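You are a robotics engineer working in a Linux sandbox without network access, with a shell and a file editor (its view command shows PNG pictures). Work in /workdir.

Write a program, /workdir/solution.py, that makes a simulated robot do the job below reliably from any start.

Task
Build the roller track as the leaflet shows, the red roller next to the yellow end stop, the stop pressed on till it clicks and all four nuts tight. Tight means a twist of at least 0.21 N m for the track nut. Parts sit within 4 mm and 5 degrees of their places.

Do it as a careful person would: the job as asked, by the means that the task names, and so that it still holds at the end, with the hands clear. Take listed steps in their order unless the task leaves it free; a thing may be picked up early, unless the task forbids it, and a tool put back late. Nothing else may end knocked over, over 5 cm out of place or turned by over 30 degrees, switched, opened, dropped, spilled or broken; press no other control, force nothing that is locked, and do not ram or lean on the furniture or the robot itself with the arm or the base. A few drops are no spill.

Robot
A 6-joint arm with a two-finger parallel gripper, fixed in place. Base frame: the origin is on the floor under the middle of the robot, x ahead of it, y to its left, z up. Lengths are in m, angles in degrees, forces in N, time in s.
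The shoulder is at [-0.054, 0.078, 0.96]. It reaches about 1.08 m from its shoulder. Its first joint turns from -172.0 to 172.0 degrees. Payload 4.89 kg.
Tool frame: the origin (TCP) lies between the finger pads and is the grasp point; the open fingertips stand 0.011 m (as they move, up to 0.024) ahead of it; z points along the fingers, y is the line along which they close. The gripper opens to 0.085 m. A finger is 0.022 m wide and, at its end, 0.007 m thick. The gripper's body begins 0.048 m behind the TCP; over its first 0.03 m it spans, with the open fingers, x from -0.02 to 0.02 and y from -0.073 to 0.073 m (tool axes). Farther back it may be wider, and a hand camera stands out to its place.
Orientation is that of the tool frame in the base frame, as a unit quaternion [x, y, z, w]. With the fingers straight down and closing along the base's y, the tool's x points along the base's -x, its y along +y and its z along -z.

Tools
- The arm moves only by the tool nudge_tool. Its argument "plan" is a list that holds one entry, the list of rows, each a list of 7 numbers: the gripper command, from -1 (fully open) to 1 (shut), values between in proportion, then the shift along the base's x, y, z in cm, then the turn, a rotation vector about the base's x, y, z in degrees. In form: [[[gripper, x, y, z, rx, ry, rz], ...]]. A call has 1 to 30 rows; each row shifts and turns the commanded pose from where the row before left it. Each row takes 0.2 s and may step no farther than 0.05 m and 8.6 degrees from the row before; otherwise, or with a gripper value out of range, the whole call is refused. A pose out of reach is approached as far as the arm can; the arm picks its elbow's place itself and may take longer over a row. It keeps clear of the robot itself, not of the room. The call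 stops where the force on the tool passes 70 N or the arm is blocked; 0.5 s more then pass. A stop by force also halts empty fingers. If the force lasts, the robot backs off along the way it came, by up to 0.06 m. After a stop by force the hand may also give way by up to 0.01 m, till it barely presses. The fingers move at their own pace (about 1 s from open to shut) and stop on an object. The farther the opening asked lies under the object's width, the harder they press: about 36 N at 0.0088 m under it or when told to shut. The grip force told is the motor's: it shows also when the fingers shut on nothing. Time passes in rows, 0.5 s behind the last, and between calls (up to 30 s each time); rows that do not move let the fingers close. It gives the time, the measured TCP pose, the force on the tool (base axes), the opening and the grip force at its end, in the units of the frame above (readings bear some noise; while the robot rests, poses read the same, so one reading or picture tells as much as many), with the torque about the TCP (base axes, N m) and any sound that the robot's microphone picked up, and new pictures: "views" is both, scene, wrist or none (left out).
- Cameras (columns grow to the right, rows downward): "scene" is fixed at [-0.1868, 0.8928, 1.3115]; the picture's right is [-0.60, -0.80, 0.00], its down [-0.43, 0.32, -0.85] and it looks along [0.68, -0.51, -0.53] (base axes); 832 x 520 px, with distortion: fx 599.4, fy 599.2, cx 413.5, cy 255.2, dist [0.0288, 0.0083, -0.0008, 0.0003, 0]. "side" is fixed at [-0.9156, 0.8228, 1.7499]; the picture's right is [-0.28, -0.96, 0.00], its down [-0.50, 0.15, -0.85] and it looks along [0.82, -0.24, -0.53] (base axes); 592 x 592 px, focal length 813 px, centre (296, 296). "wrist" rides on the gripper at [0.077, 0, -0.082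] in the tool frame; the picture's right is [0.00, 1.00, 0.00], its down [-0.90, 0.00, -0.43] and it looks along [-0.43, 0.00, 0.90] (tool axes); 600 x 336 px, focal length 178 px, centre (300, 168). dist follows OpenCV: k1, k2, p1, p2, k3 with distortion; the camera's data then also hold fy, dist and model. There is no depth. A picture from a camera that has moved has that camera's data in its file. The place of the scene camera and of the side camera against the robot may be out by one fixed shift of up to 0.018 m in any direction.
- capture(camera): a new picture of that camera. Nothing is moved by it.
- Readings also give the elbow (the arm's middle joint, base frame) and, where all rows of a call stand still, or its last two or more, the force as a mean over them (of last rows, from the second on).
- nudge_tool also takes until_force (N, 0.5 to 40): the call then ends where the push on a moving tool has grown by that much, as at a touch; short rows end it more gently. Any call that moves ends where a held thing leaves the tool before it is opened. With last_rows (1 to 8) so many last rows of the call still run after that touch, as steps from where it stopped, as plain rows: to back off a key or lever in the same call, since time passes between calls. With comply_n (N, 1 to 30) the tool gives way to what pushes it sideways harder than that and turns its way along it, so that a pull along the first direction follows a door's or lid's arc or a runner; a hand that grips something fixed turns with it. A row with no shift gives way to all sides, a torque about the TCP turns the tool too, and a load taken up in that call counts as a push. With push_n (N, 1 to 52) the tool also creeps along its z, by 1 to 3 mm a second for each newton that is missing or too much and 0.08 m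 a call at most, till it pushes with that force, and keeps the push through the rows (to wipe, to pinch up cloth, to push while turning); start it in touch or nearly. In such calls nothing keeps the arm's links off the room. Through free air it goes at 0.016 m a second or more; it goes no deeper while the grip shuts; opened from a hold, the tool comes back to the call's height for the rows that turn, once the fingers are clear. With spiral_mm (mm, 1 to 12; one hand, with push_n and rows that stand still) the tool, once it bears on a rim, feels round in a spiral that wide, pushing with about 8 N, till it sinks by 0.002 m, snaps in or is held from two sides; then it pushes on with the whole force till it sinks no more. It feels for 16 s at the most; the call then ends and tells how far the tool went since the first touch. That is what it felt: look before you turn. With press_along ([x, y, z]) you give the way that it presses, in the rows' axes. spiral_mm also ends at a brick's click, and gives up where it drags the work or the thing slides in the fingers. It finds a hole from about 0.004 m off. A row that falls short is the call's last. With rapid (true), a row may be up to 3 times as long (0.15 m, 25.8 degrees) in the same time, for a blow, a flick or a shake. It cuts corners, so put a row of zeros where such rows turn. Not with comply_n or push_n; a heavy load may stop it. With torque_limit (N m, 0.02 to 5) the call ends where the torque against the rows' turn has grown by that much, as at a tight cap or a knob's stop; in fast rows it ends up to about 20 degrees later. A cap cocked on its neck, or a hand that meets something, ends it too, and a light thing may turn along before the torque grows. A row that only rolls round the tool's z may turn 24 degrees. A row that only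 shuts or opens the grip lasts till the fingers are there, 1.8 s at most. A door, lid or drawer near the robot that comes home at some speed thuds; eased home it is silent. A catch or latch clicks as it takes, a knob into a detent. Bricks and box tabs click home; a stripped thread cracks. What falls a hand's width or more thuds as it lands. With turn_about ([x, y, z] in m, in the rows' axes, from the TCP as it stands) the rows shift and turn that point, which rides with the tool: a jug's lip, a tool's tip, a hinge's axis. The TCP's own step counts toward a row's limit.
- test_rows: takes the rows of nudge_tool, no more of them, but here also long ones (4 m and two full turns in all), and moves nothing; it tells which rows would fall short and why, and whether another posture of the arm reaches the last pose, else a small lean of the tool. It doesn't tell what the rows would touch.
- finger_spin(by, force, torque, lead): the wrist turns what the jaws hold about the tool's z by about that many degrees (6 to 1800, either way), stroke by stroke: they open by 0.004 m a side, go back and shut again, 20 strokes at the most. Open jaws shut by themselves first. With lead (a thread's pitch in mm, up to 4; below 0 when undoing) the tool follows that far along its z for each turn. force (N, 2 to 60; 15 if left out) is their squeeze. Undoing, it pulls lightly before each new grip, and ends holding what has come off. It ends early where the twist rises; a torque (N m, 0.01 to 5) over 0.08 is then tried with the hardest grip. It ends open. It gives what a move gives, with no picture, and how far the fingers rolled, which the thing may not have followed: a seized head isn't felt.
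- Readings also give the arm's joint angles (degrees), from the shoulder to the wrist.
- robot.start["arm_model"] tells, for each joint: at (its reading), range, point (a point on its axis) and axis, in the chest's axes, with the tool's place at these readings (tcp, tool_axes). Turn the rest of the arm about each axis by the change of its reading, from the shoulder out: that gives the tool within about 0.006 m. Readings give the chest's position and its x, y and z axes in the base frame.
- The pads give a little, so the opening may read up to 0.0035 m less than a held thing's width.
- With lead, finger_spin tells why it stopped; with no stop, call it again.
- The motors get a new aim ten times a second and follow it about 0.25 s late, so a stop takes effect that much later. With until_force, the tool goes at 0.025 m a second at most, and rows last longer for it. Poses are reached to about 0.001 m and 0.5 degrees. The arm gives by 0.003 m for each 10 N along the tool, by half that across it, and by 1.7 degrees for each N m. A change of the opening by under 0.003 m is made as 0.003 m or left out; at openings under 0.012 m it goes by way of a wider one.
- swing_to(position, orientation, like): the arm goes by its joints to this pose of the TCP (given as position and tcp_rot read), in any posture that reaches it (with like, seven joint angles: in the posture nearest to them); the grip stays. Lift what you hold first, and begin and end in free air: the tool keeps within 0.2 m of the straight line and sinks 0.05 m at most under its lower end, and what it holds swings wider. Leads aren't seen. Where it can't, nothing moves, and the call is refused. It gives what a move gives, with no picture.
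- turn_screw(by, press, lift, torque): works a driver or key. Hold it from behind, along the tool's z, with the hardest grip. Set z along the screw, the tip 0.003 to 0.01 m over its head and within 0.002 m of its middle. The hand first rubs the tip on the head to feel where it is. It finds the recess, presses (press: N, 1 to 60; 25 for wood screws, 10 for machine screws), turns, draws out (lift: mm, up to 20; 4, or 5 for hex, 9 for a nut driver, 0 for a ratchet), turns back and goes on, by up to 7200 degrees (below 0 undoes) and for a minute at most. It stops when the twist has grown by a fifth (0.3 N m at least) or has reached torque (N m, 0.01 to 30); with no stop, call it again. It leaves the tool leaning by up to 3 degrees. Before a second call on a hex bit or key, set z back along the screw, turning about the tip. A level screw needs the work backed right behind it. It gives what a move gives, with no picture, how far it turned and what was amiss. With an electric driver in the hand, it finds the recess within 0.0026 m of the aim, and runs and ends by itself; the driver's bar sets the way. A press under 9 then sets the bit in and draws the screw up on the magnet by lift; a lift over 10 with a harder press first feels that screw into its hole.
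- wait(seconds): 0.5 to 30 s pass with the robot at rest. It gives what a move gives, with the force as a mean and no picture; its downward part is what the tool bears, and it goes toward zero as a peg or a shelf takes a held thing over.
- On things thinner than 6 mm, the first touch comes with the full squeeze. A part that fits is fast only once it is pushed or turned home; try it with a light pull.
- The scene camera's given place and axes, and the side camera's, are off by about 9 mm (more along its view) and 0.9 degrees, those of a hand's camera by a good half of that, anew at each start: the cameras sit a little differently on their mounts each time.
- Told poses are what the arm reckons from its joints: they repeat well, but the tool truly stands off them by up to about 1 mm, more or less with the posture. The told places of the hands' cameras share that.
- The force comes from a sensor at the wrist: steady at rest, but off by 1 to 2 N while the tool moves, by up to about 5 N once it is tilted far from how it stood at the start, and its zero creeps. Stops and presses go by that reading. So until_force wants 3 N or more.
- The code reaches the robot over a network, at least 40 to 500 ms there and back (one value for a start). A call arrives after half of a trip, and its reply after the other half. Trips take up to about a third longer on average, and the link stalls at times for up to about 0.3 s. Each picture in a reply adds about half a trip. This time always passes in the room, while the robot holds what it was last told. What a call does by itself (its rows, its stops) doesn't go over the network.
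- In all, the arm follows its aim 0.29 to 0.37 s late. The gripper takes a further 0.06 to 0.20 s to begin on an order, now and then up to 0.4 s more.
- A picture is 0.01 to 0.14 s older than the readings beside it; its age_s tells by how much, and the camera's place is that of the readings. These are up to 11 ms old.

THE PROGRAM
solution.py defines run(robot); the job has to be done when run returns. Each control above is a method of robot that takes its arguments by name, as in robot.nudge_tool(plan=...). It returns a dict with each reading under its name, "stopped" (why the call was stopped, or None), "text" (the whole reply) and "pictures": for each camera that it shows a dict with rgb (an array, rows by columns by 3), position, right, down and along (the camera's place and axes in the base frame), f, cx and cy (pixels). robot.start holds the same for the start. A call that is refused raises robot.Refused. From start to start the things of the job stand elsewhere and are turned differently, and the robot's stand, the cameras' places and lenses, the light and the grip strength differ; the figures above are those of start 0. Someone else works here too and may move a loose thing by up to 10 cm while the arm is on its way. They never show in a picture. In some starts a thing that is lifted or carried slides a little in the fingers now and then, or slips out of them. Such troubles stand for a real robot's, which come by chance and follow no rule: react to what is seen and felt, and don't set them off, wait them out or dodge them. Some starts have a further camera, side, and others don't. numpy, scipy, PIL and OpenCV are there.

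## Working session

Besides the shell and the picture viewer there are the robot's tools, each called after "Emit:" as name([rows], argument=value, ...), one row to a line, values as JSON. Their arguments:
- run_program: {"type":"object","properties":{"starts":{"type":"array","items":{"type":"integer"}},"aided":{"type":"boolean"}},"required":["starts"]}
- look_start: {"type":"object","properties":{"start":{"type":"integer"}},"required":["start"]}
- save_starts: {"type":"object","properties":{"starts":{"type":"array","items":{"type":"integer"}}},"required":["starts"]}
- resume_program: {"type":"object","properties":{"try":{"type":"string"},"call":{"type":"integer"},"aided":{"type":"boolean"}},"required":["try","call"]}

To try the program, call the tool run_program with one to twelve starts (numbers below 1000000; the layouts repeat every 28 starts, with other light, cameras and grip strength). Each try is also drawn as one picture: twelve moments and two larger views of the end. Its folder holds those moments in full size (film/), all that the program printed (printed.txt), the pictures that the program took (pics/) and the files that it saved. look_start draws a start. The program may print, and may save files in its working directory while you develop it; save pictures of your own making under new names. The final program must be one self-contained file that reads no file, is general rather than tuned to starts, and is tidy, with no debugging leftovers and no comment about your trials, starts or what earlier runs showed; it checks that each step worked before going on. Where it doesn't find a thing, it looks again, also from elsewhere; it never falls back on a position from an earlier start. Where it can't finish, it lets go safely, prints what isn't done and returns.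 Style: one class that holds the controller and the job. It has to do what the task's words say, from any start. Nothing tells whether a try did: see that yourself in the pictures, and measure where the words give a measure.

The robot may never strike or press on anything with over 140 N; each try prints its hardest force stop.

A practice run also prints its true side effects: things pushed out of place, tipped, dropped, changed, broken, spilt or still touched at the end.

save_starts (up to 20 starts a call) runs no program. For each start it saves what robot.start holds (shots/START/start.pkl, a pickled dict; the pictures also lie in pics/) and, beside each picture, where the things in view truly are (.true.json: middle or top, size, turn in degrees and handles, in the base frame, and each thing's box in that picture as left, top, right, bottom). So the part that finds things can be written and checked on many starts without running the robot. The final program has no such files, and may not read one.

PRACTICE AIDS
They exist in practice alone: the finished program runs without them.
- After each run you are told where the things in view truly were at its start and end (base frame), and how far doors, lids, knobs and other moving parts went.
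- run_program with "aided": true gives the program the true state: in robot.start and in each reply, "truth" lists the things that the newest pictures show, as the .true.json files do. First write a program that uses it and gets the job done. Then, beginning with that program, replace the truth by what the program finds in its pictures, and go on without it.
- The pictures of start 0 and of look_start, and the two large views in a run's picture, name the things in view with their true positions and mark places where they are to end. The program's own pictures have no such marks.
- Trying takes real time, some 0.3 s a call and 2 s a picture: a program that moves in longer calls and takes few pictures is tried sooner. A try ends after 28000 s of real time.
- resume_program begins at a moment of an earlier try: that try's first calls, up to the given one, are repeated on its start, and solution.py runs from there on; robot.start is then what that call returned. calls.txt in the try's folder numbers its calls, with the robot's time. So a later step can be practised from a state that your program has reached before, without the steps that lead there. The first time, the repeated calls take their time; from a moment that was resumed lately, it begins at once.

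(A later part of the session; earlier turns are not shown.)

```bash
cd /workdir && cat src/b_vision.py
```

```text
def make_view(picture, mount, gain, tool=None, opening=85):
    """A picture with its camera's pose and the maps that the fits work on."""
    told = np.eye(4)
    axes = np.transpose([picture["right"], picture["down"], picture["along"]])
    told[:3, :3] = Rotation.from_matrix(axes).as_matrix()
    told[:3, 3] = np.multiply(picture["position"], 1000)
    lens = picture.get("dist")
    view = SimpleNamespace(
        told=told, camera=told @ mount, tool=tool,
        focal=np.array([picture["f"], picture.get("fy") or picture["f"]]),
        centre=np.array([picture["cx"], picture["cy"]]) - 0.5,
        lens=(0, 0) if lens is None else lens[:2])
    view.rgb = (np.asarray(picture["rgb"]) * gain).astype(np.float32)
    view.light = cv2.GaussianBlur((view.rgb / 255) ** 1.7, (0, 0), 0.6)
    view.smooth = cv2.GaussianBlur(view.rgb, (0, 0), 0.8)
    view.slopes, view.colours = slope_maps(view.smooth), colour_maps(view.smooth)
    view.blurred = {}
    hidden = np.ones(view.rgb.shape[:2], np.uint8)
    hidden[3:-3, 3:-3] = 0
    if tool is not None:
        for box in gripper_boxes(opening):
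            pixels = project(view, apply(tool, box)).clip(-3000, 3000)
            cv2.fillConvexPoly(hidden, cv2.convexHull(pixels.round().astype(np.int32)), 1)
    view.hidden = cv2.dilate(hidden, np.ones((5, 5), np.uint8)) > 0
    return view


def slope_maps(rgb):
    """Three maps that, weighted by x x, x y and y y of a normal, tell of an edge across it."""
    across, down = np.gradient(rgb, axis=1), np.gradient(rgb, axis=0)
    slopes = np.dstack([(across ** 2).sum(2), 2 * (across * down).sum(2), (down ** 2).sum(2)])
    return slopes / (slopes[..., :1] + slopes[..., 2:] + 30)


def colour_maps(rgb):
    """How much each pixel looks like each of COLOURS, from 0 to 1."""
    red, green, blue = np.moveaxis(np.log(rgb + 6), 2, 0)
    warmth, level = red - blue, rgb[..., 1]
    grey = ramp(warmth, -0.48, -0.33) * ramp(warmth, 0.32, 0.15)
    reddish = ramp(red - green, 0.5, 0.75)
    yellow = ramp(green - blue, 0.6, 0.85) * (1 - reddish)
    return np.dstack([
        grey * ramp(level, 25, 45), yellow, ramp(warmth, -0.33, -0.5), reddish,
        grey * ramp(level, 70, 110), grey * ramp(level, 55, 85),
        grey * ramp(level, 115, 90)]).astype(np.float32)


def gripper_boxes(opening):
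    """The corners of boxes that cover the gripper as the hand camera sees it, in tool axes."""
    tip, half = fingertip(opening), opening / 2
    boxes = [corners((-34, -30, -75), (34, 30, -67)), corners((-20, -30, -75), (20, 30, -53))]
    for side in (X + Y + Z, X - Y + Z):
        pad = corners((-11, half, tip - 38), (11, half + 7, tip))
        joint = corners((-12, half + 2, tip - 56), (12, half + 31, tip - 48))
        back = corners((-7, half + 2, tip - 30), (7, half + 13, tip - 13))
        root = corners((-20, 8, -75), (20, 70, -70))
        knuckle = corners((-19, half + 1, tip - 50), (19, half + 13, tip - 42))
        boxes += [pad * side, back * side, np.vstack([knuckle, joint, root]) * side]
    return boxes


def gripper_points(opening):
    """Points all over the gripper, its camera and the wrist, in tool axes."""
    boxes = [*gripper_boxes(opening), corners((60, -46, -110), (98, 46, -72)),
             corners((-42, -42, -240), (42, 42, -70))]
    return np.vstack([lattice(box, 6 if len(box) == 8 else 3) for box in boxes])


def project(view, points):
    local = (points - view.camera[:3, 3]) @ view.camera[:3, :3]
    flat = local[..., :2] / np.maximum(local[..., 2:], 1.0)
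    if any(view.lens):
        square = np.minimum((flat ** 2).sum(-1, keepdims=True), 1.5)
        flat = flat * (1 + view.lens[0] * square + view.lens[1] * square ** 2)
    return flat * view.focal + view.centre


def back_project(view, pixels, height):
    flat = (np.asarray(pixels) - view.centre) / view.focal
    rays = np.c_[flat, np.ones(len(flat))] @ view.camera[:3, :3].T
    return view.camera[:3, 3] + rays * (height - view.camera[2, 3]) / rays[:, 2:]


def cells(view, pixels):
    """Row and column indices of pixels; those outside fall on the hidden border."""
    rows, columns = view.hidden.shape
    return ((pixels[..., 1] + 0.5).clip(0, rows - 1).astype(int),
            (pixels[..., 0] + 0.5).clip(0, columns - 1).astype(int))


def colour_at(view, points, colour, unseen=np.nan):
    where = cells(view, project(view, points))
    return np.where(view.hidden[where], unseen, view.colours[(*where, COLOURS.index(colour))])


def covered(points, eye, kind, place):
    """Which points lie behind a part's box, seen from the eye."""
    start, half = apply(inv(place), eye), SHAPES[kind].size / 2
    rays = apply(inv(place), points) - start + 1e-9
    near, far = (-half - 0.5 - start) / rays, (half + 0.5 - start) / rays
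    enter, leave = np.minimum(near, far).max(1), np.maximum(near, far).min(1)
    return (enter < leave) & (enter > 0) & ((1 - enter) * norm(rays, axis=1) > 2)


def outline(view, parts, others=()):
    """The edge points of parts, given as (kind, pose), that the view should show."""
    eye, found = view.camera[:3, 3], []
    for index, (kind, place) in enumerate(parts):
        shape = SHAPES[kind]
        rows = shape.edges.copy()
        if shape.axis is not None:
            offset = apply(inv(place), eye)
            offset -= offset @ shape.axis * shape.axis
            radius, half = shape.size[1] / 2, (shape.size @ shape.axis / 2 - 2) * shape.axis
            facing, sine = offset / norm(offset), radius / norm(offset)
            for side in (-1, 1) if sine < 0.9 else ():
                out = sine * facing + side * np.sqrt(1 - sine ** 2) * np.cross(shape.axis, facing)
                front = (offset - radius * out) / norm(offset - radius * out)
                rows = np.vstack([rows, line_edge(radius * out - half, radius * out + half,
                                                  front, out, radius, 0, shape.colour)])
        rows[:, :3] = apply(place, rows[:, :3])
        rows[:, 3:9] = (rows[:, 3:9].reshape(-1, 3) @ place[:3, :3].T).reshape(-1, 6)
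        for other in [*parts[:index], *parts[index + 1:], *others]:
            rows = rows[~covered(rows[:, :3], eye, *other)]
        found.append(rows)
    rows = np.vstack(found)
    points, first, second = rows[:, :3], rows[:, 3:6], rows[:, 6:9]
    pixels = project(view, points)
    along = project(view, points + 0.1 * np.cross(first, second)) - pixels
    normals = along[:, ::-1] * (1, -1) / (norm(along, axis=1, keepdims=True) + 1e-9)
    widths, inward = [], []
    for face, other, width in ((first, second, rows[:, 9:10]), (second, first, rows[:, 10:11])):
        span = ((project(view, points - other * np.minimum(width, 10)) - pixels) * normals).sum(1)
        facing = ((eye - points) * face).sum(1) > 0
        widths.append(abs(span) * facing * np.maximum(width[:, 0] / 10, 1))
        inward.append(np.sign(span))
    wide, narrow = np.maximum(*widths), np.minimum(*widths)
    inward = np.where(widths[0] > widths[1], *inward)[:, None] * normals
    keep = (wide > 2.5) & ~view.hidden[cells(view, pixels)]
    return SimpleNamespace(
        view=view, points=points[keep], pixels=pixels[keep], inward=inward[keep],
        depth=np.minimum(wide[keep, None] / 2, 3), colour=rows[keep, 11].astype(int),
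        sharp=((narrow < 0.3) | (narrow > 2.8))[keep], outer=narrow[keep] < 0.3)


def scorer(edges, frame, count):
    """Two functions of many steps about a frame: how far each moves the edges in their picture,
    and how well it lays them on the picture when that is blurred."""
    view, few = edges.view, np.random.default_rng(0).permutation(len(edges.points))[:count]
    local = apply(inv(frame), edges.points[few])
    inward, depth, colour = edges.inward[few], edges.depth[few], edges.colour[few]
    weights = np.c_[inward[:, 0] ** 2, inward.prod(1), inward[:, 1] ** 2]

    def pixels_for(steps):
        turns = Rotation.from_rotvec(steps[:, 3:], degrees=True).as_matrix()
        return project(view, apply(frame, local @ turns.transpose(0, 2, 1) + steps[:, None, :3]))

    def sway(steps):
        return abs(((pixels_for(steps) - edges.pixels[few]) * inward).sum(2)).mean(1)

    def score(steps, blur):
        if blur not in view.blurred:
            view.blurred[blur] = [cv2.GaussianBlur(maps, (0, 0), blur)
                                  for maps in (view.slopes * (1 + blur / 2), view.colours)]
        slopes, colours = view.blurred[blur]
        pixels = pixels_for(steps)
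        on, inside, outside = (cells(view, pixels + k * inward) for k in (0, depth, -2 - blur))
        like = colours[(*inside, colour)]
        total = (slopes[on] * weights).sum(2).clip(0, 1) * (0.3 + 0.7 * like)
        total += 0.5 * (like - edges.outer[few] * colours[(*outside, colour)])
        return np.where(view.hidden[on], 0.3, total).mean(1)

    return sway, score


def search(outlines, frame, spread):
    """The motion, within the spread about a frame, that best lays outlines on their pictures."""
    sways, scores = zip(*(scorer(edges, frame, 40 + 100 // len(outlines)) for edges in outlines))
    sway = np.mean([sway(np.diag(spread)) for sway in sways], axis=0) + 0.1
    random = np.random.default_rng(0)
    steps = random.uniform(-1, 1, (3000, 6)) * spread
    steps[0] = 0
    for blur in (6, 3.6, 2.2, 1.3, 0.8, 0.45):
        if blur > max(norm(sway) / 5.5, 1):
            continue
        best = steps[np.argsort(-sum(score(steps, blur) for score in scores))[:30]]
        jitter = random.normal(size=(30, 30, 6)) * np.minimum(blur / sway, 0.3) * spread
        jitter[:, 0] = 0
        steps = (best[:, None] + jitter).reshape(-1, 6).clip(-spread, spread)
    return frame @ twist(best[0]) @ inv(frame)


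def measure(edges, reach):
    """Where the picture's nearest edge lies, in pixels inward of each point; nan if none does."""
    view = edges.view
    offsets = np.arange(-reach - 1, reach + 1.1, 0.5)
    line = edges.pixels[:, None] + offsets[:, None] * edges.inward[:, None]
    profile = 0
    for aside in (-0.8, 0.8):
        grid = (line + aside * edges.inward[:, None, ::-1] * (1, -1)).astype(np.float32)
        profile = profile + cv2.remap(view.light, grid[..., 0], grid[..., 1], cv2.INTER_CUBIC)
    slope = norm(profile[:, 2:] - profile[:, :-2], axis=2)
    before, here, after = slope[:, :-2], slope[:, 1:-1], slope[:, 2:]
    floor = np.maximum(0.4 * slope.max(1), 0.035 * norm(profile, axis=2).mean(1))
    peak = (here >= before) & (here > after) & (here > floor[:, None])
    place = offsets[2:-2] + 0.25 * (before - after) / np.minimum(before - 2 * here + after, -1e-9)
    nearest = np.where(peak, abs(place), np.inf).argmin(1)
    return np.where(peak.any(1), place[np.arange(len(place)), nearest], np.nan)


def register(views, parts, frame, spread, others=()):
    """Fit parts, moved as one, to pictures. The spread tells how far they may be off along and
    about the frame's axes. Gives their motion, its quality, and the edges that were matched."""
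    spread, motion = np.array(spread, float), np.eye(4)
    for reach in ([0] if spread[:3].max() > 2 else []) + [2.5, 1.5, 1.5]:
        moved = [(kind, motion @ place) for kind, place in parts]
        outlines = [outline(view, moved, others) for view in views]
        outlines = [edges for edges in outlines if len(edges.points) >= 16]
        if not outlines:
            return SimpleNamespace(motion=np.eye(4), quality=0.0)
        if not reach:
            motion = search(outlines, frame, spread)
            continue
        for edges in outlines:
            edges.found = measure(edges, reach)
            edges.good = good = edges.sharp & np.isfinite(edges.found)
            edges.local = apply(inv(motion @ frame), edges.points[good])
            edges.wanted = edges.pixels[good] + edges.found[good, None] * edges.inward[good]

        def misses(step):
            return np.concatenate([misfit(edges, frame @ twist(step)) for edges in outlines])

        sofar = inv(frame) @ motion @ frame
        step = np.r_[sofar[:3, 3], turn_between(np.eye(4), sofar)]
        slope = 100 * np.transpose([misses(step + unit) - misses(step) for unit in np.eye(6) / 100])
        for scale in (reach, reach / 2, 0.5, 0.4):
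            miss = misses(step)
            weighted = slope.T / (1 + (miss / scale) ** 2) ** 2
            step -= np.linalg.solve(weighted @ slope + np.diag(spread ** -2.0),
                                    weighted @ miss + step * spread ** -2.0)
        motion = frame @ twist(step) @ inv(frame)
    marks = sorted(judge(edges, motion @ frame) for edges in outlines)
    quality = sum(marks[-3:]) / min(len(views), max(2, len(marks)), 3)
    return SimpleNamespace(motion=motion, quality=quality, outlines=outlines)


def best_fit(views, parts, frame, spreads, others=()):
    """Fit with one spread after the other; a wider one has to do clearly better to be taken."""
    best = register(views, parts, frame, spreads[0], others)
    for spread in spreads[1:]:
        if best.quality < 0.92:
            fit = register(views, parts, frame, spread, others)
            best = fit if fit.quality > best.quality + 0.07 else best
    return best


def misfit(edges, frame):
    """By how many pixels the matched edges miss the picture's, with their frame at a pose."""
    pixels = project(edges.view, apply(frame, edges.local))
    return ((pixels - edges.wanted) * edges.inward[edges.good]).sum(1)


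def judge(edges, frame):
    """From 0 to 1: whether the edges are there, with the right colour inside and another one
    outside. The worst side counts for half."""
    view, agree = edges.view, ~edges.sharp & np.isfinite(edges.found)
    agree[edges.good] = abs(misfit(edges, frame)) < 0.9
    inside = cells(view, edges.pixels + edges.depth * edges.inward)
    outside = cells(view, edges.pixels - 2.5 * edges.inward)
    inner, outer = view.smooth[inside], view.smooth[outside]
    contrast = ramp(norm(inner - outer, axis=1) / (norm(inner + outer, axis=1) + 40), 0.02, 0.06)
    score = (agree * (0.25 + 0.75 * view.colours[(*inside, edges.colour)])
             * np.where(edges.outer, contrast, 1))
    alike = edges.inward @ edges.inward.T > 0.8
    return (score.mean() + ((alike @ score + 3 * score.mean()) / (alike.sum(1) + 3)).min()) / 2


def seek_bed(view, heights):
    """Find the bare bed by its yellow arrow on a grey plate. Gives its pose and the fit."""
    grid = np.mgrid[-180:181:10, -120:121:10, 8:9].reshape(3, -1).T
    on_plate = (abs(grid[:, 0]) < 145) & (abs(grid[:, 1]) < 90)
    plate = grid[on_plate & ((abs(grid[:, 0]) > 75) | (abs(grid[:, 1]) > 30))]
    around = grid[(abs(grid[:, 0]) > 165) | (abs(grid[:, 1]) > 105)]
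    arrow = np.array([(x, 0, 8) for x in range(-50, 50, 8)] + [(26, 11, 8), (26, -11, 8)])
    yellow = (view.colours[..., COLOURS.index("yellow")] > 0.3) & ~view.hidden
    count, labels, stats, _ = cv2.connectedComponentsWithStats(yellow.astype(np.uint8))
    guesses = []
    for label in (k for k in range(1, count) if 12 < stats[k, cv2.CC_STAT_AREA] < 8000):
        pixels = np.argwhere(labels == label)[:, ::-1]
        for height, flip in product(heights, (0, 180)):
            points = back_project(view, pixels, height + 8)
            axis = np.linalg.eigh(np.cov(points[:, :2].T))[1][:, 1]
            place = pose(points.mean(0) - 8 * Z, bearing(axis) + flip)
            score = (colour_at(view, apply(place, arrow), "yellow", 0.3).mean()
                     * colour_at(view, apply(place, plate), "grey", 0.6).mean() ** 2
                     * (1 - colour_at(view, apply(place, around), "grey", 0.5).mean()))
            guesses.append((score, place))
    best = None, SimpleNamespace(quality=0.0)
    for score, place in sorted(guesses, key=lambda guess: -guess[0])[:4]:
        if score > 0.15:
            fit = register([view], [("bed", place)], place, (14, 14, 20, 1.5, 1.5, 5))
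            if fit.quality > best[1].quality:
                best = fit.motion @ place, fit
    return best


def plan_view(view, maps, frame, half, height, cell):
    """Maps of a picture laid flat at a height about a frame; where they are seen; their points."""
    xs, ys = (np.arange(-h, h, cell) for h in half)
    points = apply(frame, np.dstack([*np.meshgrid(xs, ys), np.zeros((len(ys), len(xs)))]))
    points[..., 2] = height
    pixels = project(view, points)
    flat = cv2.remap(maps.astype(np.float32), pixels.astype(np.float32), None, cv2.INTER_LINEAR)
    return flat, ~view.hidden[cells(view, pixels)], points


def kernels(length, width, yaw, cell):
    """Two filters for a footprint with these half sizes: for its colour and for its long edges."""
    radius = int((np.hypot(length, width) + 14) / cell)
    xs, ys = np.meshgrid(*[np.arange(-radius, radius + 1) * cell] * 2)
    cos, sin = toward(yaw)[:2]
    a, b = abs(xs * cos + ys * sin) - length, abs(ys * cos - xs * sin) - width
    ends = (b < 0) & (a > 3) & (a < 12)
    if length == width:
        a = b = np.hypot(xs, ys) - length
        ends = (b > 3) & (b < 10)
    inside, sides = np.maximum(a, b) < -1, (a < 12) & (b > 3) & (b < 10)
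    rim = (a < 3) & (abs(b) < 3)
    colour = inside / inside.sum() - 0.4 * sides / sides.sum() - 0.3 * ends / ends.sum()
    return colour.astype(np.float32), (rim / rim.sum()).astype(np.float32)


def guesses(view, kind, rest, frame, known, possible):
    """Where a picture may show a part that rests in a given way near a frame on the table, as
    (score, pose). The edges of known parts don't count; possible tells which points do."""
    shape, cell, rest = SHAPES[kind], 2.5, pose(rest[0] * Z, 0, *rest[1:])
    length, width, tall = (abs(rest[:3, :3]) @ shape.size / 2).round(1)
    level = frame[2, 3] + rest[2, 3] + tall * (shape.axis is None or abs(rest[2, :3] @ shape.axis))
    novel = np.ones(view.hidden.shape, np.uint8)
    novel[cells(view, outline(view, known).pixels)] = 0
    maps = np.dstack([view.smooth, view.colours[..., COLOURS.index(shape.colour)],
                      cv2.erode(novel, np.ones((5, 5)))])
    flat, seen, points = plan_view(view, maps, frame, (340, 290), level, cell)
    colour = np.where(seen, flat[..., 3], 0.3)
    slopes = slope_maps(flat[..., :3]) * (flat[..., 4] * seen)[..., None]
    yaws = [0] if length == width else np.arange(0, 180, 300 / max(length, width))
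    scores = []
    for yaw in yaws:
        x, y, _ = toward(yaw + 90)
        edges = slopes @ np.float32((1, 0, 1) if length == width else (x * x, x * y, y * y))
        scores.append(sum(cv2.filter2D(image, -1, kernel, borderType=cv2.BORDER_REPLICATE)
                          for image, kernel in zip((colour, edges), kernels(length, width, yaw, cell))))
    top, which = np.max(scores, axis=0) * possible(points), np.argmax(scores, axis=0)
    peaks = np.argwhere((top > 0.7) & (top >= cv2.dilate(top, np.ones((11, 11)))))
    return [(top[at], pose([*points[at][:2], frame[2, 3]], bearing(frame[:3, 0]) + yaws[which[at]]) @ rest)
            for at in sorted(map(tuple, peaks), key=lambda at: -top[at])[:8]]


def fit_resting(views, kind, place, known):
    """Fit a part that rests about as given. Gives the quality and the pose."""
    turn = 1000 / SHAPES[kind].size[0]
    spreads = (8, 8, 1, 0.2, 0.2, min(turn, 15)), (10, 8, 10, 6, min(turn, 8), min(turn, 15))
    fit = best_fit(views, [(kind, place)], footing(kind, place)[0], spreads, known)
    return fit.quality, unrolled(kind, fit.motion @ place)


def fit_fallen(views, kind, place, eye, known):
    """Fit a part that lies higher along the line of sight than given, and perhaps aslant."""
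    frame, ray = footing(kind, place)[0], eye - place[:3, 3]
    place, frame = shifted(place, 20 / ray[2] * ray), shifted(frame, 20 / ray[2] * ray)
    frame[:3, 2] = ray / norm(ray)
    frame[:3, 1] = np.cross(ray, frame[:3, 0]) / norm(np.cross(ray, frame[:3, 0]))
    frame[:3, 0] = np.cross(frame[:3, 1], frame[:3, 2])
    size = SHAPES[kind].size[0]
    tilt = np.clip(4000 / size, 14, 30)
    fit = register(views, [(kind, place)], frame,
                   (8 + size / 20, 8, 34 * norm(ray) / ray[2], tilt, tilt, tilt / 2), known)
    return fit_resting(views, kind, unrolled(kind, fit.motion @ place), known)


def distinct(kind, found):
    """Of finds that claim the same room, keep the best. Each begins with its score and pose."""
    kept = []
    for find in sorted(found, key=lambda find: -find[0]):
        if not any((abs(apply(inv(other[1]), find[1][:3, 3])) < SHAPES[kind].size / 2).all()
                   for other in kept):
            kept.append(find)
    return kept


def bare_table(views, frame):
    """Points on the table, each with its distance from the nearest thing or edge."""
    bare, cell = False, 4
    for view in views:
        logs = np.log(cv2.GaussianBlur(view.rgb, (0, 0), 1.5) + 6)
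        maps = np.dstack([np.diff(logs), np.hypot(*np.gradient(logs[..., 1]))])
        flat, seen, points = plan_view(view, maps, frame, (720, 400), frame[2, 3], cell)
        near = (abs(apply(inv(frame), points)) < (500, 200, 1)).all(2) & seen
        tint = norm(flat[..., :2] - np.median(flat[near, :2], axis=0), axis=2)
        bare = bare | (seen & (tint < 0.13) & (flat[..., 2] < 0.035))
    bare = np.pad(cv2.medianBlur(bare.astype(np.uint8), 3), 1)
    room = cell * cv2.distanceTransform(bare, cv2.DIST_L2, 5)[1:-1, 1:-1]
    return points[::2, ::2].reshape(-1, 3), room[::2, ::2].ravel()


def table_frame(points, room, frame):
    """The frame, turned square to the table's ends and set midway between them; and how far off
    they are."""
    xs, ys, _ = apply(inv(frame), points[room > 0]).round().T
    rows = np.unique(ys[abs(ys + 50) < 170])
    ends = np.array([(xs[ys == y].min(), xs[ys == y].max()) for y in rows])

    def misses(line):
        return (ends - line[:2] + line[2] * rows[:, None]).ravel()

    left, right, slope = least_squares(misses, [*np.median(ends, axis=0), 0], loss="cauchy", f_scale=4).x
    return frame @ pose((left + right) / 2 * X, bearing((1, slope))), (right - left) / 2


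def solve_mount(shots, bed):
    """From the bed's matched edges in several views: how the hand camera sits on its mount, where the
    bed is, and the typical miss in pixels."""
    start = np.r_[np.zeros(6), bed[:3, 3], bearing(bed[:3, 0]), np.zeros(3 * len(shots))]
    doubt = np.r_[[6] * 3, [0.7] * 3, [50] * 4, [0.06] * 3 * len(shots)]

    def misses(x):
        rows = [(x - start) / doubt]
        for edges, slack in zip(shots, x[10:].reshape(-1, 3)):
            edges.view.camera = edges.view.told @ twist(x[:6])
            rows.append(misfit(edges, pose(x[6:9] + slack, x[9])))
        return np.concatenate(rows)

    x = least_squares(misses, start).x
    x = least_squares(misses, x, loss="soft_l1", f_scale=0.3).x
    return twist(x[:6]), pose(x[6:9], x[9]), np.percentile(abs(misses(x)), 75)


def levelled(place, height):
    return pose([*place[:2, 3], height], bearing(place[:3, 0]))


def hand(point, heading, pitch=0):
    """A tool pose with the fingers down and the camera looking toward the heading. With a pitch
    below 0 the gripper leans back, over its camera."""
    return pose(point, heading, pitch) @ DOWN


def shifted(place, offset):
    return pose(offset) @ place
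```

```bash
cd /workdir && cat src/c_arm.py
```

```text
class RollerTrack:
    """The arm's controller and the job."""

    def __init__(self, robot):
        self.robot = robot
        self.read(robot.start)
        self.aim = self.tool
        self.opening = 85.0
        self.mount, self.gain = np.eye(4), np.ones(3)
        self.bed = self.table = self.table_end = self.room = None
        self.built = [("bed", np.eye(4))]
        self.loose, self.bumps = [], []
        self.surveys = 0
        self.held, self.clicked = None, False
        self.links = self.measure_links(robot.start)

    # ---- The arm ----

    @staticmethod
    def measure_links(start):
        model = start["arm_model"]
        points = 1000 * (np.array(model["point"]) + start["chest position"])
        tcp = 1000 * (np.array(model["tcp"]) + start["chest position"])
        axis, fingers = np.array(model["axis"][1]), np.array(model["axis"][6])
        flat = points - np.outer(points @ axis, axis)
        tool = (tcp - points[5]) @ fingers
        wrist = tcp - tool * fingers
        return SimpleNamespace(
            shoulder=np.r_[points[0, :2], points[1, 2]], tool=tool,
            arm=norm(flat[3] - flat[1]) + norm(flat[4] - flat[3]),
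            aside=(wrist - points[0]) @ axis, wrist=norm(wrist - wrist @ axis * axis - flat[4]))

    def wrist_joints(self, place):
        """For a tool pose: the wrist's two joints and the forearm's end; and the first joint's angle."""
        links, fingers = self.links, place[:3, 2]
        wrist = place[:3, 3] - links.tool * fingers
        way = (wrist - links.shoulder)[:2]
        first = bearing(way) - np.degrees(np.arcsin(links.aside / max(norm(way), 200)))
        aside = toward(first + 90)
        inner = wrist - links.wrist * np.cross(fingers, aside) / norm(np.cross(fingers, aside))
        return np.array([wrist, inner, inner - links.aside * aside]), first

    def posture(self, place):
        """For a tool pose: how much farther the arm could stretch, its first and its last joint."""
        (wrist, inner, forearm), first = self.wrist_joints(place)
        back, out = place[:3, 0], wrist - inner
        spare = self.links.arm - norm(forearm - self.links.shoulder)
        return spare, first, bearing((-back @ out, np.cross(back, out) @ place[:3, 2]))

    def reaches(self, place, spare=6):
        stretch, _, last = self.posture(place)
        return stretch > spare and abs(last) < 168

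    def outward(self, point):
        return bearing(point - self.links.shoulder)

    def within_reach(self, place, spare=6):
        """The pose, drawn toward the robot as far as is needed to reach it."""
        for _ in range(6):
            lack = max(0, spare - self.posture(place)[0])
            place = shifted(place, -lack * toward(self.outward(place[:3, 3])))
        return place

    def read(self, reply):
        self.reply = reply
        self.tool = pose(np.multiply(reply["position"], 1000))
        self.tool[:3, :3] = Rotation.from_quat(reply["tcp_rot"]).as_matrix()
        self.width = 1000 * reply["width"]
        self.force = np.array(reply.get("mean force", reply["wrist_force"]))

    def send(self, path, rest=0, **options):
        """One call through a list of poses. Tells whether all of it ran."""
        rows, last = [], self.aim
        for place in [*path, *[path[-1]] * rest]:
            row = [1 - self.opening / 42.5, *(place - last)[:3, 3] / 10, *turn_between(last, place)]
            rows.append([round(float(value), 5) for value in row])
            last = place
        self.read(self.robot.nudge_tool(plan=[rows], **options))
        self.aim = last
        self.clicked |= "heard: snap" in self.reply["text"]
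        if self.held and self.width < self.held.width:
            self.held, self.aim = None, self.tool
            raise RuntimeError("it slipped out of the fingers")
        return not self.reply["stopped"] and "out of reach" not in self.reply["text"]

    def line_to(self, goal, step):
        """Poses on the straight way to the goal, turning the way that the last joint allows."""
        start = self.aim
        (_, first, last), (_, new_first, new_last) = self.posture(start), self.posture(goal)
        swing = wrap(new_first - first) - (new_last - last)
        swing += wrap(bearing(goal[:3, 1]) - bearing(start[:3, 1]) - swing)
        lean = turn_between(start, pose(yaw=-swing) @ goal)
        way = (goal - start)[:3, 3]
        count = int(max(norm(way) / step, np.hypot(swing, norm(lean)) / 8)) + 1
        path = []
        for share in np.arange(1, count + 1) / count:
            place = pose(yaw=share * swing) @ twist(np.r_[0, 0, 0, share * lean]) @ start
            place[:3, 3] = start[:3, 3] + share * way
            path.append(place)
        return path

    def move(self, goal, rest=0, **options):
        """Move through free air, bending the way inward where it would leave the arm's reach.
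        Where the arm meets something, it backs off and keeps the place in mind."""
        start = self.aim
        for _ in range(2):
            path, last = [], self.aim
            for place in self.line_to(goal, 28 if self.held else 42):
                place = self.within_reach(place, 2)
                count = int(norm((place - last)[:3, 3]) / 48) + 1
                path += [blend(last, place, (index + 1) / count) for index in range(count)]
                last = place
            while len(path) > 27 and self.send(path[:27]):
                path = path[27:]
            if len(path) <= 27 and self.send(path, rest, **options):
                return
            self.aim = self.tool
            if self.reply["stopped"]:
                self.bumps += [("pin", pose(joint)) for joint in self.wrist_joints(self.tool)[0]]
                self.send(self.line_to(start, 15)[:4])
                self.aim = self.tool
                raise RuntimeError("the arm met something on its way")
        raise RuntimeError("the arm did not get where it was sent")

    def settle(self, goal):
        """Move to a pose exactly, correcting by the readings."""
        for _ in range(4):
            self.move(goal, 2)
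            self.aim = blend(self.aim, self.tool, 0.6)
            if norm((self.tool - goal)[:2, 3]) + 2 * norm(turn_between(self.tool, goal)) < 1.3:
                break

    def feel(self, goal, force=4, step=5, **options):
        """Move slowly and straight until something pushes back. Tells whether something did."""
        start, path = self.aim, self.line_to(goal, step)
        for first in range(0, len(path), 28):
            if not self.send(path[first:first + 28], until_force=force, **options):
                way = (goal - start)[:3, 3]
                share = np.clip((self.tool - start)[:3, 3] @ way / (way @ way + 1e-9), 0, 1)
                self.aim = blend(start, goal, share)
                return True
        return False

    def wiggle(self, size, rise=-1.4):
        """Sweep the hand to and fro by a hair as it sinks or rises, so that a hole finds its stud
        or comes free of it."""
        sweep = [(0, 1.5), (0, -1.5), (0.9, -1.5), (0.9, 1.5), (-0.9, 1.5), (-0.9, -1.5), (0, 0)]
        offsets = np.c_[size * np.repeat(sweep, 2, axis=0), np.linspace(0, rise, 15)[1:]]
        self.send([shifted(self.aim, self.bed[:3, :3] @ offset) for offset in offsets])

    def touch(self, point):
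        """Set the shut fingertips on a point from above. Tells how much higher they met something."""
        goal = hand(point + fingertip(0) * Z, bearing(-self.aim[:3, 0]))
        self.move(shifted(self.aim, max(0, (goal - self.aim)[2, 3] + 45) * Z))
        if self.opening:
            self.grip(0)
        self.settle(shifted(goal, 25 * Z))
        self.feel(shifted(goal, -5 * Z), 4, 3)
        return (self.tool - goal)[2, 3]

    def grip(self, opening, **options):
        self.opening = float(np.clip(opening, 0, 85))
        self.send([self.aim], 1, **options)

    def rise(self, height):
        """Go straight up till the TCP is at least that high over the table."""
        lift = self.table[2, 3] + height - self.aim[2, 3]
        if lift > 1:
            self.move(self.within_reach(shifted(self.aim, lift * Z)))

    # ---- Looking ----

    def view(self):
        """The hand camera's picture of the last call."""
        return make_view(self.reply["pictures"]["wrist"], self.mount, self.gain,
                         self.tool, self.width)

    def look(self, goal=None):
        self.move(self.aim if goal is None else goal, 3, views="wrist")
        if goal is not None:
            self.aim = blend(self.aim, self.tool, 0.8)
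        return self.view()

    def viewpoint(self, point, heading, pitch, distance):
        """A tool pose from which the hand camera has a point in its clear field. Where that is
        out of reach, it is swung about the point toward the robot."""
        place = hand((0, 0, 0), heading, pitch)
        place = shifted(place, -apply(place, (-0.2 * X + 0.98 * Z) * distance + (77, 0, -82)))
        for _ in range(16):
            if self.posture(shifted(place, point))[0] < 6:
                place = twist(np.r_[0, 0, 0, 2.5 * toward(self.outward(point) - 90)]) @ place
        return self.within_reach(shifted(place, point))

    def front(self):
        """The bed's frame, turned so that its y points away from the robot."""
        away = self.bed[:3, 1] @ (self.bed[:3, 3] - self.links.shoulder) > 0
        return self.bed @ pose(yaw=0 if away else 180)

    def find_bed(self):
        """Find the bed roughly, in the first pictures or else by looking round."""
        heights = np.arange(-400, -39, 20) + self.links.shoulder[2]
        finds = [seek_bed(make_view(picture, np.eye(4), 1, self.tool if name == "wrist" else None),
                          heights) for name, picture in self.robot.start["pictures"].items()]
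        guesses = [place for place, fit in sorted(finds, key=lambda find: -find[1].quality)
                   if fit.quality > 0.45]
        self.move(self.within_reach(shifted(self.aim, max(0, 1080 - self.aim[2, 3]) * Z)))
        goals = [self.viewpoint(place[:3, 3], self.outward(place[:3, 3]), -10, 420)
                 for place in guesses]
        ahead = self.outward(self.aim[:3, 3])
        goals += [hand(self.links.shoulder + 550 * toward(angle) + 150 * Z, angle, -20)
                  for angle in np.clip(ahead + np.array([0, -30, -60, -90, 0, 30, 60]), -130, 130)]
        for goal in goals:
            place, fit = seek_bed(self.look(goal), heights)
            if fit.quality > 0.6:
                self.bed = levelled(place, place[2, 3])
                return
        raise RuntimeError("the bed was not found")

    def calibrate(self):
        """Look at the bed from several sides to learn its pose and the camera's own."""
        for _ in range(3):
            shots = []
            for turn, pitch, distance in ((0, -10, 330), (0, -35, 300), (80, -20, 260), (80, 15, 250),
                                          (0, 0, 240), (-80, 15, 250), (-80, -20, 260)):
                heading = bearing(self.front()[:3, 1]) + turn
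                view = self.look(self.viewpoint(self.bed[:3, 3], heading, pitch, distance))
                place, fit = seek_bed(view, self.bed[2, 3] + np.array([-20, 0, 20]))
                if fit.quality > 0.6:
                    self.bed = levelled(place, place[2, 3])
                    if not shots:
                        self.balance(view)
                    shots += fit.outlines
            if len(shots) >= 5:
                mount, bed, miss = solve_mount(shots, self.bed)
                if miss < 0.55:
                    self.mount, self.bed = mount, bed
                    self.table = self.front()
                    return
        raise RuntimeError("the bed was not seen well enough to measure it")

    def balance(self, view):
        """Set the camera's colour gains by the bed's grey."""
        grid = np.mgrid[-120:121:10, -70:71:10, 8:9].reshape(3, -1).T
        where = cells(view, project(view, apply(self.bed, grid[abs(grid[:, 1]) > 30])))
        self.gain = self.gain * BED_RGB / np.median(view.rgb[where][~view.hidden[where]], axis=0)
```

```bash
cd /workdir && sed -n 1,340p src/d_job.py
```

```text
    # ---- What lies where ----

    def assembly(self):
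        return [(kind, self.bed @ place) for kind, place in self.built]

    def in_hand(self):
        return [(self.held.kind, self.tool @ self.held.grip)] if self.held else []

    def others(self, part=None):
        """All that is known to lie about, but for one loose part."""
        return self.assembly() + [other for other in self.loose if other is not part]

    def obstacles(self, part=None):
        return self.others(part) + [("pin", self.bed @ pin) for pin in PINS] + self.bumps

    def missing(self, kind):
        return HANDLING[kind].count - sum(name == kind for name, _ in self.others())

    def loose_parts(self, kind):
        parts = [part for part in self.loose if part[0] == kind]
        if not parts:
            raise RuntimeError(f"no loose {kind} is in sight")
        return parts

    def track(self, views, wide=(15, 15, 1, 0.05, 0.05, 6), fresh=()):
        """Update the bed's pose from pictures. Rollers roll in their slots and only hide things."""
        bed = levelled(self.bed, self.table[2, 3])
        firm = [(kind, bed @ place) for kind, place in self.built if "roller" not in kind]
        others = [part for part in self.assembly() if "roller" in part[0]]
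        others += [*fresh, *self.in_hand(), *self.loose]
        fit = best_fit(views, firm, bed, [(2, 2, 0.5, 0.05, 0.05, 0.7), wide], others)
        if fit.quality < 0.38:
            raise RuntimeError("the track is not where it was seen")
        place = fit.motion @ bed
        self.bed = levelled(place, place[2, 3])
        if len(self.built) in (2, 3):
            self.gauge(views, others)

    def gauge(self, views, others):
        """Rails have play on their studs: measure the plate by itself, and each rail against it."""
        parts = self.assembly()
        fits = [register(views, [part], part[1], (1.5, 1.5, 0.1, 0.02, 0.02, 0.5),
                         others + [other for other in parts if other is not part]) for part in parts]
        if fits[0].quality > 0.5:
            place = fits[0].motion @ self.bed
            self.bed = levelled(place, place[2, 3])
            for index, ((kind, place), fit) in enumerate(zip(parts, fits)):
                if index and fit.quality > 0.5:
                    self.built[index] = kind, levelled(inv(self.bed) @ fit.motion @ place, 23)

    def on_table(self, points):
        """Which points lie over the table, leaving out the leaflet's place."""
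        aside, behind, _ = np.moveaxis(apply(inv(self.table), points), -1, 0)
        return ((abs(aside) < self.table_end) & (behind > -310)
                & (behind < 160 + 200 * ramp(abs(aside), 200, 300)))

    def survey(self, seats=()):
        """Look over the whole table for the track, the loose parts and the room between them;
        and again from nearer and from aside if a part is missing. It may also have dropped into
        one of the given seats."""
        self.rise(150)
        self.opening, self.surveys = 12, self.surveys + 1
        views, frames = [], []
        for step, turn, distance in ((200, 0, 420), (150, 20 + 15 * (self.surveys % 4), 300)):
            if apply(inv(self.table), self.tool[:3, 3])[0] > 0:
                step = -step
            for index in range(5):
                frames.append(self.table @ pose(((index - 2) * step, -60, 0)))
                pitch, side = ((-22, 1), (5, -1))[(index + self.surveys) % 2]
                heading = bearing(self.table[:3, 1]) + side * turn
                views.append(self.look(self.viewpoint(frames[-1][:3, 3], heading, pitch, distance)))
            self.take_stock(views, frames, seats)
            if not any(map(self.missing, HANDLING)):
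                break

    def take_stock(self, views, frames, seats):
        self.room = bare_table(views, self.table)
        if self.table_end is None:
            self.table, self.table_end = table_frame(*self.room, self.table)
        self.track(views[1:4], (110, 110, 1, 0.05, 0.05, 30))
        known, self.loose = self.loose, []
        for part in known + [(kind, self.bed @ seat) for kind, seat in seats]:
            others = self.assembly() + [other for other in known
                                        if norm((other[1] - part[1])[:3, 3]) > 10]
            self.accept(part[0], [fit_resting(views, *part, others)], 0.45 if part[0] == "nut" else 0.6)
        for fallen, kind in product((False, True), HANDLING):
            if not self.missing(kind):
                continue
            rests = SHAPES[kind].rests[:None if fallen or kind == "stop" else 1]
            finds, others = [], self.others()
            for rest in rests:
                found = [(*guess, view.camera[:3, 3]) for view, frame in zip(views, frames)
                         for guess in guesses(view, kind, rest, frame, others, self.on_table)]
                for _, place, eye in distinct(kind, found)[:5 + self.missing(kind)]:
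                    if fallen:
                        finds.append(fit_fallen(views, kind, place, eye, others))
                    elif not clashes(kind, place, others):
                        finds.append(fit_resting(views, kind, place, others))
            self.accept(kind, finds, 0.45 if fallen else 0.58)

    def accept(self, kind, finds, least):
        """Count the best finds of a kind as loose parts, as far as such parts are missing."""
        for quality, place in sorted(finds, key=lambda find: -find[0]):
            sunk = bulk(kind, place)[:, 2].min() < self.table[2, 3] - (12 if kind == "nut" else 4)
            if (quality > least and not sunk and self.missing(kind)
                    and not clashes(kind, place, self.others())):
                self.loose.append((kind, place))

    def sight(self, part, view):
        """Update a loose part's pose from a close picture. Tells how far it was off."""
        kind, place = part
        size, askew = SHAPES[kind].size[0], kind == "nut" and not self.lies_flat(part)
        tilt = 20 if askew else 0.2
        spread = 9, 9, 1, tilt, tilt, tilt if kind == "nut" else 600 / size
        fit = register([view], [part], pose(place[:3, 3]), spread, self.others(part))
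        if fit.quality < (0.3 if askew else 0.45):
            raise RuntimeError(f"the {kind} is not where it was seen")
        off = norm(bulk(kind, fit.motion @ place) - bulk(*part), axis=1).max()
        place[:] = unrolled(kind, fit.motion @ place)
        return off

    def lies_flat(self, part):
        """Whether a part rests on the table on one of its faces."""
        frame, size = footing(*part)
        return frame[2, 2] > 0.975 and frame[2, 3] - size[2] / 2 < self.table[2, 3] + 4

    def sits_at(self, part, seat, slack):
        """Whether both ends of a part are over their places in a seat, and no higher than the slack."""
        kind, place = part
        end = SHAPES[kind].size / 2 * X * (kind != "nut")
        local = inv(self.bed @ seat) @ place
        miss = abs(local[:3, 3]) + abs(abs(local[:3, :3] @ end) - end)
        return norm(miss[:2]) < 5 and miss[2] < slack

    def check_hold(self, view):
        """Measure how the held part lies between the fingers."""
        kind = self.held.kind
        place = self.tool @ centred(kind, self.held.grip)
        frame = self.tool @ DOWN @ pose(-fingertip(self.width) * Z)
        firm = 4 if kind == "nut" else 1
        spreads = [(slide, 0.4, slide / firm, 0.05, turn / firm, 0.2)
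                   for slide, turn in ((0.6, 0.3), (12, 12), (30, 35))]
        fit = best_fit([view], [(kind, place)], frame, spreads[:2])
        if fit.quality < 0.4:
            fit = best_fit([view], [(kind, place)], frame, spreads)
        if fit.quality > 0.33:
            self.held.grip = inv(self.tool) @ fit.motion @ place

    # ---- Taking and carrying ----

    def crowding(self, tool, opening, obstacles):
        """A cost for a tool pose: high where it is out of reach, where the gripper comes near
        things, and where the wrist does or stands out over the table's ends."""
        if not (self.reaches(tool) and self.reaches(shifted(tool, 60 * Z), 2)):
            return np.inf
        points, joints = apply(tool, gripper_points(opening)), self.wrist_joints(tool)[0]
        near = [part for part in obstacles if gap(tool[None, :3, 3], [part]) < 200]
        _, behind, height = apply(inv(self.table), points).T
        leaflet = (135 + 0.5 * height - behind).min()
        clear = min(gap(points, near), height.min() + 3)
        aside, _, level = apply(inv(self.table), joints).T
        wrist = min(gap(joints, obstacles), level.min(), self.table_end - abs(aside).max()) - 70
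        return (2 * max(0, 3 - clear) + 10 * max(0, -clear)
                + 0.1 * max(0, -leaflet) + 0.5 * max(0, -wrist))

    def grasp_for(self, part, flip=False):
        """The best way to take a part: its cost, the tool pose, the opening and the width to grip.
        A grasp for a flip comes in aslant, from the side that is to come up."""
        kind, place = part
        handling, obstacles = HANDLING[kind], self.obstacles(part)
        frame, (length, width, tall) = footing(kind, place)
        yaws, plays, options = (0, 180), (18, 12, 8) if width > 40 else (12, 8), []
        if kind == "nut" and not flip:
            frame, yaws = pose(place[:3, 3]), range(0, 360, 20)
            tall, plays = 16, plays if self.lies_flat(part) else (18, 12, 8)
        outlying = 0.3 * max(0, abs(apply(inv(self.table), place[:3, 3])[0]) - 330)
        if flip and kind == "rail":
            frame, yaws = frame @ pose(yaw=bearing(place[:3, 2] @ frame[:3, :3])), (0,)
            width, plays, options = 34, (2,), [(outlying, (11.5, 0, 0), FLIP)]
        elif flip:
            if kind == "stop" and abs(place[2, 0]) > 0.7:
                yaws = (bearing(place[:3, 2] @ frame[:3, :3]),)
            point = max(length / 2 - 26, -4), 0, max(tall / 2 - 24, 11 - tall / 2)
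            options = [(outlying, point, FLIP)]
        else:
            floor = self.table[2, 3] + (0.5 if tall < 10 else 4)
            for depth, back, lean in product(handling.depths, handling.offsets, range(0, 29, 7)):
                lowest = floor + 11 * np.sin(np.radians(lean))
                cost = (0.3 * lean + 1.5 * handling.offsets.index(back)
                        + 0.4 * (handling.depths[0] - depth))
                options.append((cost, (-back, 0, tall / 2 - depth, lowest), -lean))
        best = np.inf, None, None
        for yaw, (cost, point, pitch), play in product(yaws, options, plays):
            tool = frame @ pose(yaw=yaw) @ hand(point[:3], 0, pitch)
            lift = max(0, point[3] - tool[2, 3]) if len(point) > 3 else 0
            tool = shifted(tool, lift * Z) @ pose(-fingertip(width) * Z)
            cost += 0.01 * abs(self.posture(tool)[2]) + 0.15 * (18 - play) + 0.5 * lift
            if cost < best[0]:
                cost += self.crowding(tool, width + play, obstacles)
                best = min(best, (cost, tool, min(width + play, 85)), key=lambda grasp: grasp[0])
        return (*best, width)

    def travel(self, goal):
        """Go to a pose from above, turning over the table's front, where nothing tall stands."""
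        tops = [bulk(*part)[:, 2].max() - self.table[2, 3] for part in self.others()]
        lowest = bulk(*self.in_hand()[0])[:, 2].min() if self.held else self.tool[2, 3] - 35
        height = max(STUD_TOP, *tops) + 18 + self.tool[2, 3] - lowest
        self.rise(height)
        above = shifted(goal, max(0, self.table[2, 3] + height - goal[2, 3]) * Z)
        if self.held and SHAPES[self.held.kind].size[0] > 100:
            for place in (self.aim, above):
                behind = apply(inv(self.table), apply(place @ self.held.grip, (0, 0, 0)))[1] + 30
                self.move(self.within_reach(shifted(place, -max(0, behind) * self.table[:3, 1])))
        self.move(self.within_reach(above))

    def take(self, part, flip=False):
        """Pick a loose part up, looking at it closely first."""
        kind, place = part
        askew, off = kind == "nut" and not self.lies_flat(part), np.inf
        for turn in range(4):
            cost, tool, opening, width = self.grasp_for(part, flip)
            if cost > 60:
                raise RuntimeError(f"the gripper can't get at the {kind}")
            top = bulk(*part)[:, 2].max() - apply(tool, fingertip(width) * Z)[2]
            self.opening = opening
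            above = hand(tool[:3, 3], bearing(tool[:3, 1]) - 90) if flip else tool
            above = self.within_reach(shifted(above, (top + 45) * Z))
            if off < (5 if askew else 1.5) and norm(turn_between(self.aim, above)) < 25:
                break
            if not turn or norm(turn_between(self.aim, above)) > 10:
                self.travel(above)
            off = self.sight(part, self.look(above))
        if flip:
            self.move(shifted(tool, (top + 45) * Z))
        self.move(shifted(tool, (top + 12) * Z))
        if self.feel(tool, 6, 6):
            if self.tool[2, 3] - tool[2, 3] > 3.5:
                tips = [(0, side * (opening / 2 + 3.5), fingertip(opening)) for side in (-1, 1)]
                self.bumps = self.bumps[-4:] + [("pin", pose(tip - 30 * Z)) for tip in apply(self.tool, tips)]
                raise RuntimeError(f"something is in the way to the {kind}")
            self.move(shifted(self.aim, 0.7 * Z))
        self.grip(0)
        if not (13 < self.width < 35 if askew else abs(self.width - width) < 2.5):
            raise RuntimeError(f"the fingers did not shut on the {kind}")
        self.loose, self.bumps = [other for other in self.loose if other is not part], []
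        grip = inv(self.tool) @ (pose(place[:3, 3]) if askew else place)
        self.held = SimpleNamespace(kind=kind, width=13 if askew else self.width - 4, opening=opening,
                                    grip=centred(kind, grip), askew=askew)
        self.held.home = self.tool @ self.held.grip
        self.move(shifted(self.aim, 25 * Z))

    def nearest(self, kind):
        """The loose part of a kind that is best to take next; one that lies on the track comes first."""
        def cost(part):
            return (min(self.grasp_for(part)[0], 100) + 0.05 * gap(bulk(*part), [("bed", self.bed)])
                    - 50 * self.on_track(part))

        return min(self.loose_parts(kind), key=cost)

    def on_track(self, part):
        points = apply(inv(self.bed), bulk(*part))
        return bool(((abs(points[:, :2]) < (155, 100)).all(1) & (points[:, 2] > 7)).any())

    def let_go(self):
        """Open the fingers and draw them off the part."""
        opening, self.held = self.held.opening, None
        self.grip(opening)
        self.move(shifted(self.aim, -25 * self.aim[:3, 2]))

    def free_spots(self, avoid):
        """Places on the table's front half with room for the held part and for the hand, each
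        with a cost."""
        points, room = self.room
        need = min(norm(SHAPES[self.held.kind].size) / 2 + 20, 70)
        local = apply(inv(self.table), points)
        reach = norm((points - self.links.shoulder)[:, :2], axis=1)
        keep = (room > need / 2) & (local[:, 1] < -20) & (reach > 400) & (reach < 850)
        points, room = points[keep], room[keep]
        if not len(points):
            raise RuntimeError(f"there is no room to put the {self.held.kind} down")
        track = distances(points, [("bed", self.bed), *avoid])
        room = np.min([room, track - 15, distances(points, self.loose)], axis=0)
        costs = (0.02 * norm(points - self.tool[:3, 3], axis=1) - np.minimum(room, need)
                 - 0.3 * np.minimum(track, 2 * need)) / 3
        spots = []
        while len(spots) < 4 and costs.min() < np.inf:
            spots.append((costs.min(), points[costs.argmin()]))
            costs[norm(points - spots[-1][1], axis=1) < 70] = np.inf
        return spots

    def set_aside(self, flip=False, avoid=()):
        """Set the held part on a free spot of the table, tipped by a quarter turn if asked, and
        so that it can be tipped further if it has to be."""
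        kind, held = self.held.kind, self.held
        tool = inv(footing(kind, held.home)[0]) @ held.home @ inv(held.grip)
        lean = np.degrees(np.arcsin(tool[2, 0]))
        best = np.inf, held.home
        for (cost, spot), turn in product(self.free_spots(avoid), range(-135, 136, 15)):
            place = squared(hand(spot, self.outward(spot) + turn, lean - 90 * flip) @ held.grip, Z)
            place[:3, 3] = spot + footing(kind, place)[1][2] / 2 * Z
            cost += 0.01 * abs(turn) + self.overhang(kind, place)
            if cost < best[0]:
                cost += self.crowding(place @ inv(held.grip), held.opening, self.obstacles())
            if cost < best[0] and abs(place[2, 2]) < 0.7:
                cost += sum(min(self.grasp_for((kind, place @ pose(roll=roll)), True)[0], 25)
                            for roll in ((0, 180) if kind == "stop" else (0,)))
            best = min(best, (cost, place), key=lambda option: option[0])
        part = self.put_down(best[1])
        if held.askew:
            self.loose.pop()
            self.survey()
            return self.nearest(kind)
        return part

    def overhang(self, kind, place):
        """A cost for a place on the table: high where the part would not lie on bare table."""
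        points, room = self.room
        body = bulk(kind, place)
        under = distances(points + (place[2, 3] - self.table[2, 3]) * Z, [(kind, place)]) < 10
        return (room[under] < 1).sum() + max(0, 15 - gap(body, self.others()))

    def put_down(self, place):
        """Lower the held part to a pose till it rests, and let go."""
        kind, held = self.held.kind, self.held
        tool = place @ inv(held.grip)
        self.travel(shifted(tool, 30 * Z))
        self.move(shifted(tool, 16 * Z))
        self.feel(shifted(tool, -60 * Z), 4, 3)
        part = kind, unrolled(kind, self.tool @ held.grip)
        part[1][2, 3] = place[2, 3]
        self.let_go()
        self.loose.append(part)
        return part

    # ---- Turning parts upright ----

    def find_holes(self, part):
        """Look at one narrow face of the stop, and turn its frame so that the holes lie at -z."""
        place, outward = part[1], self.outward(part[1][:3, 3])
```

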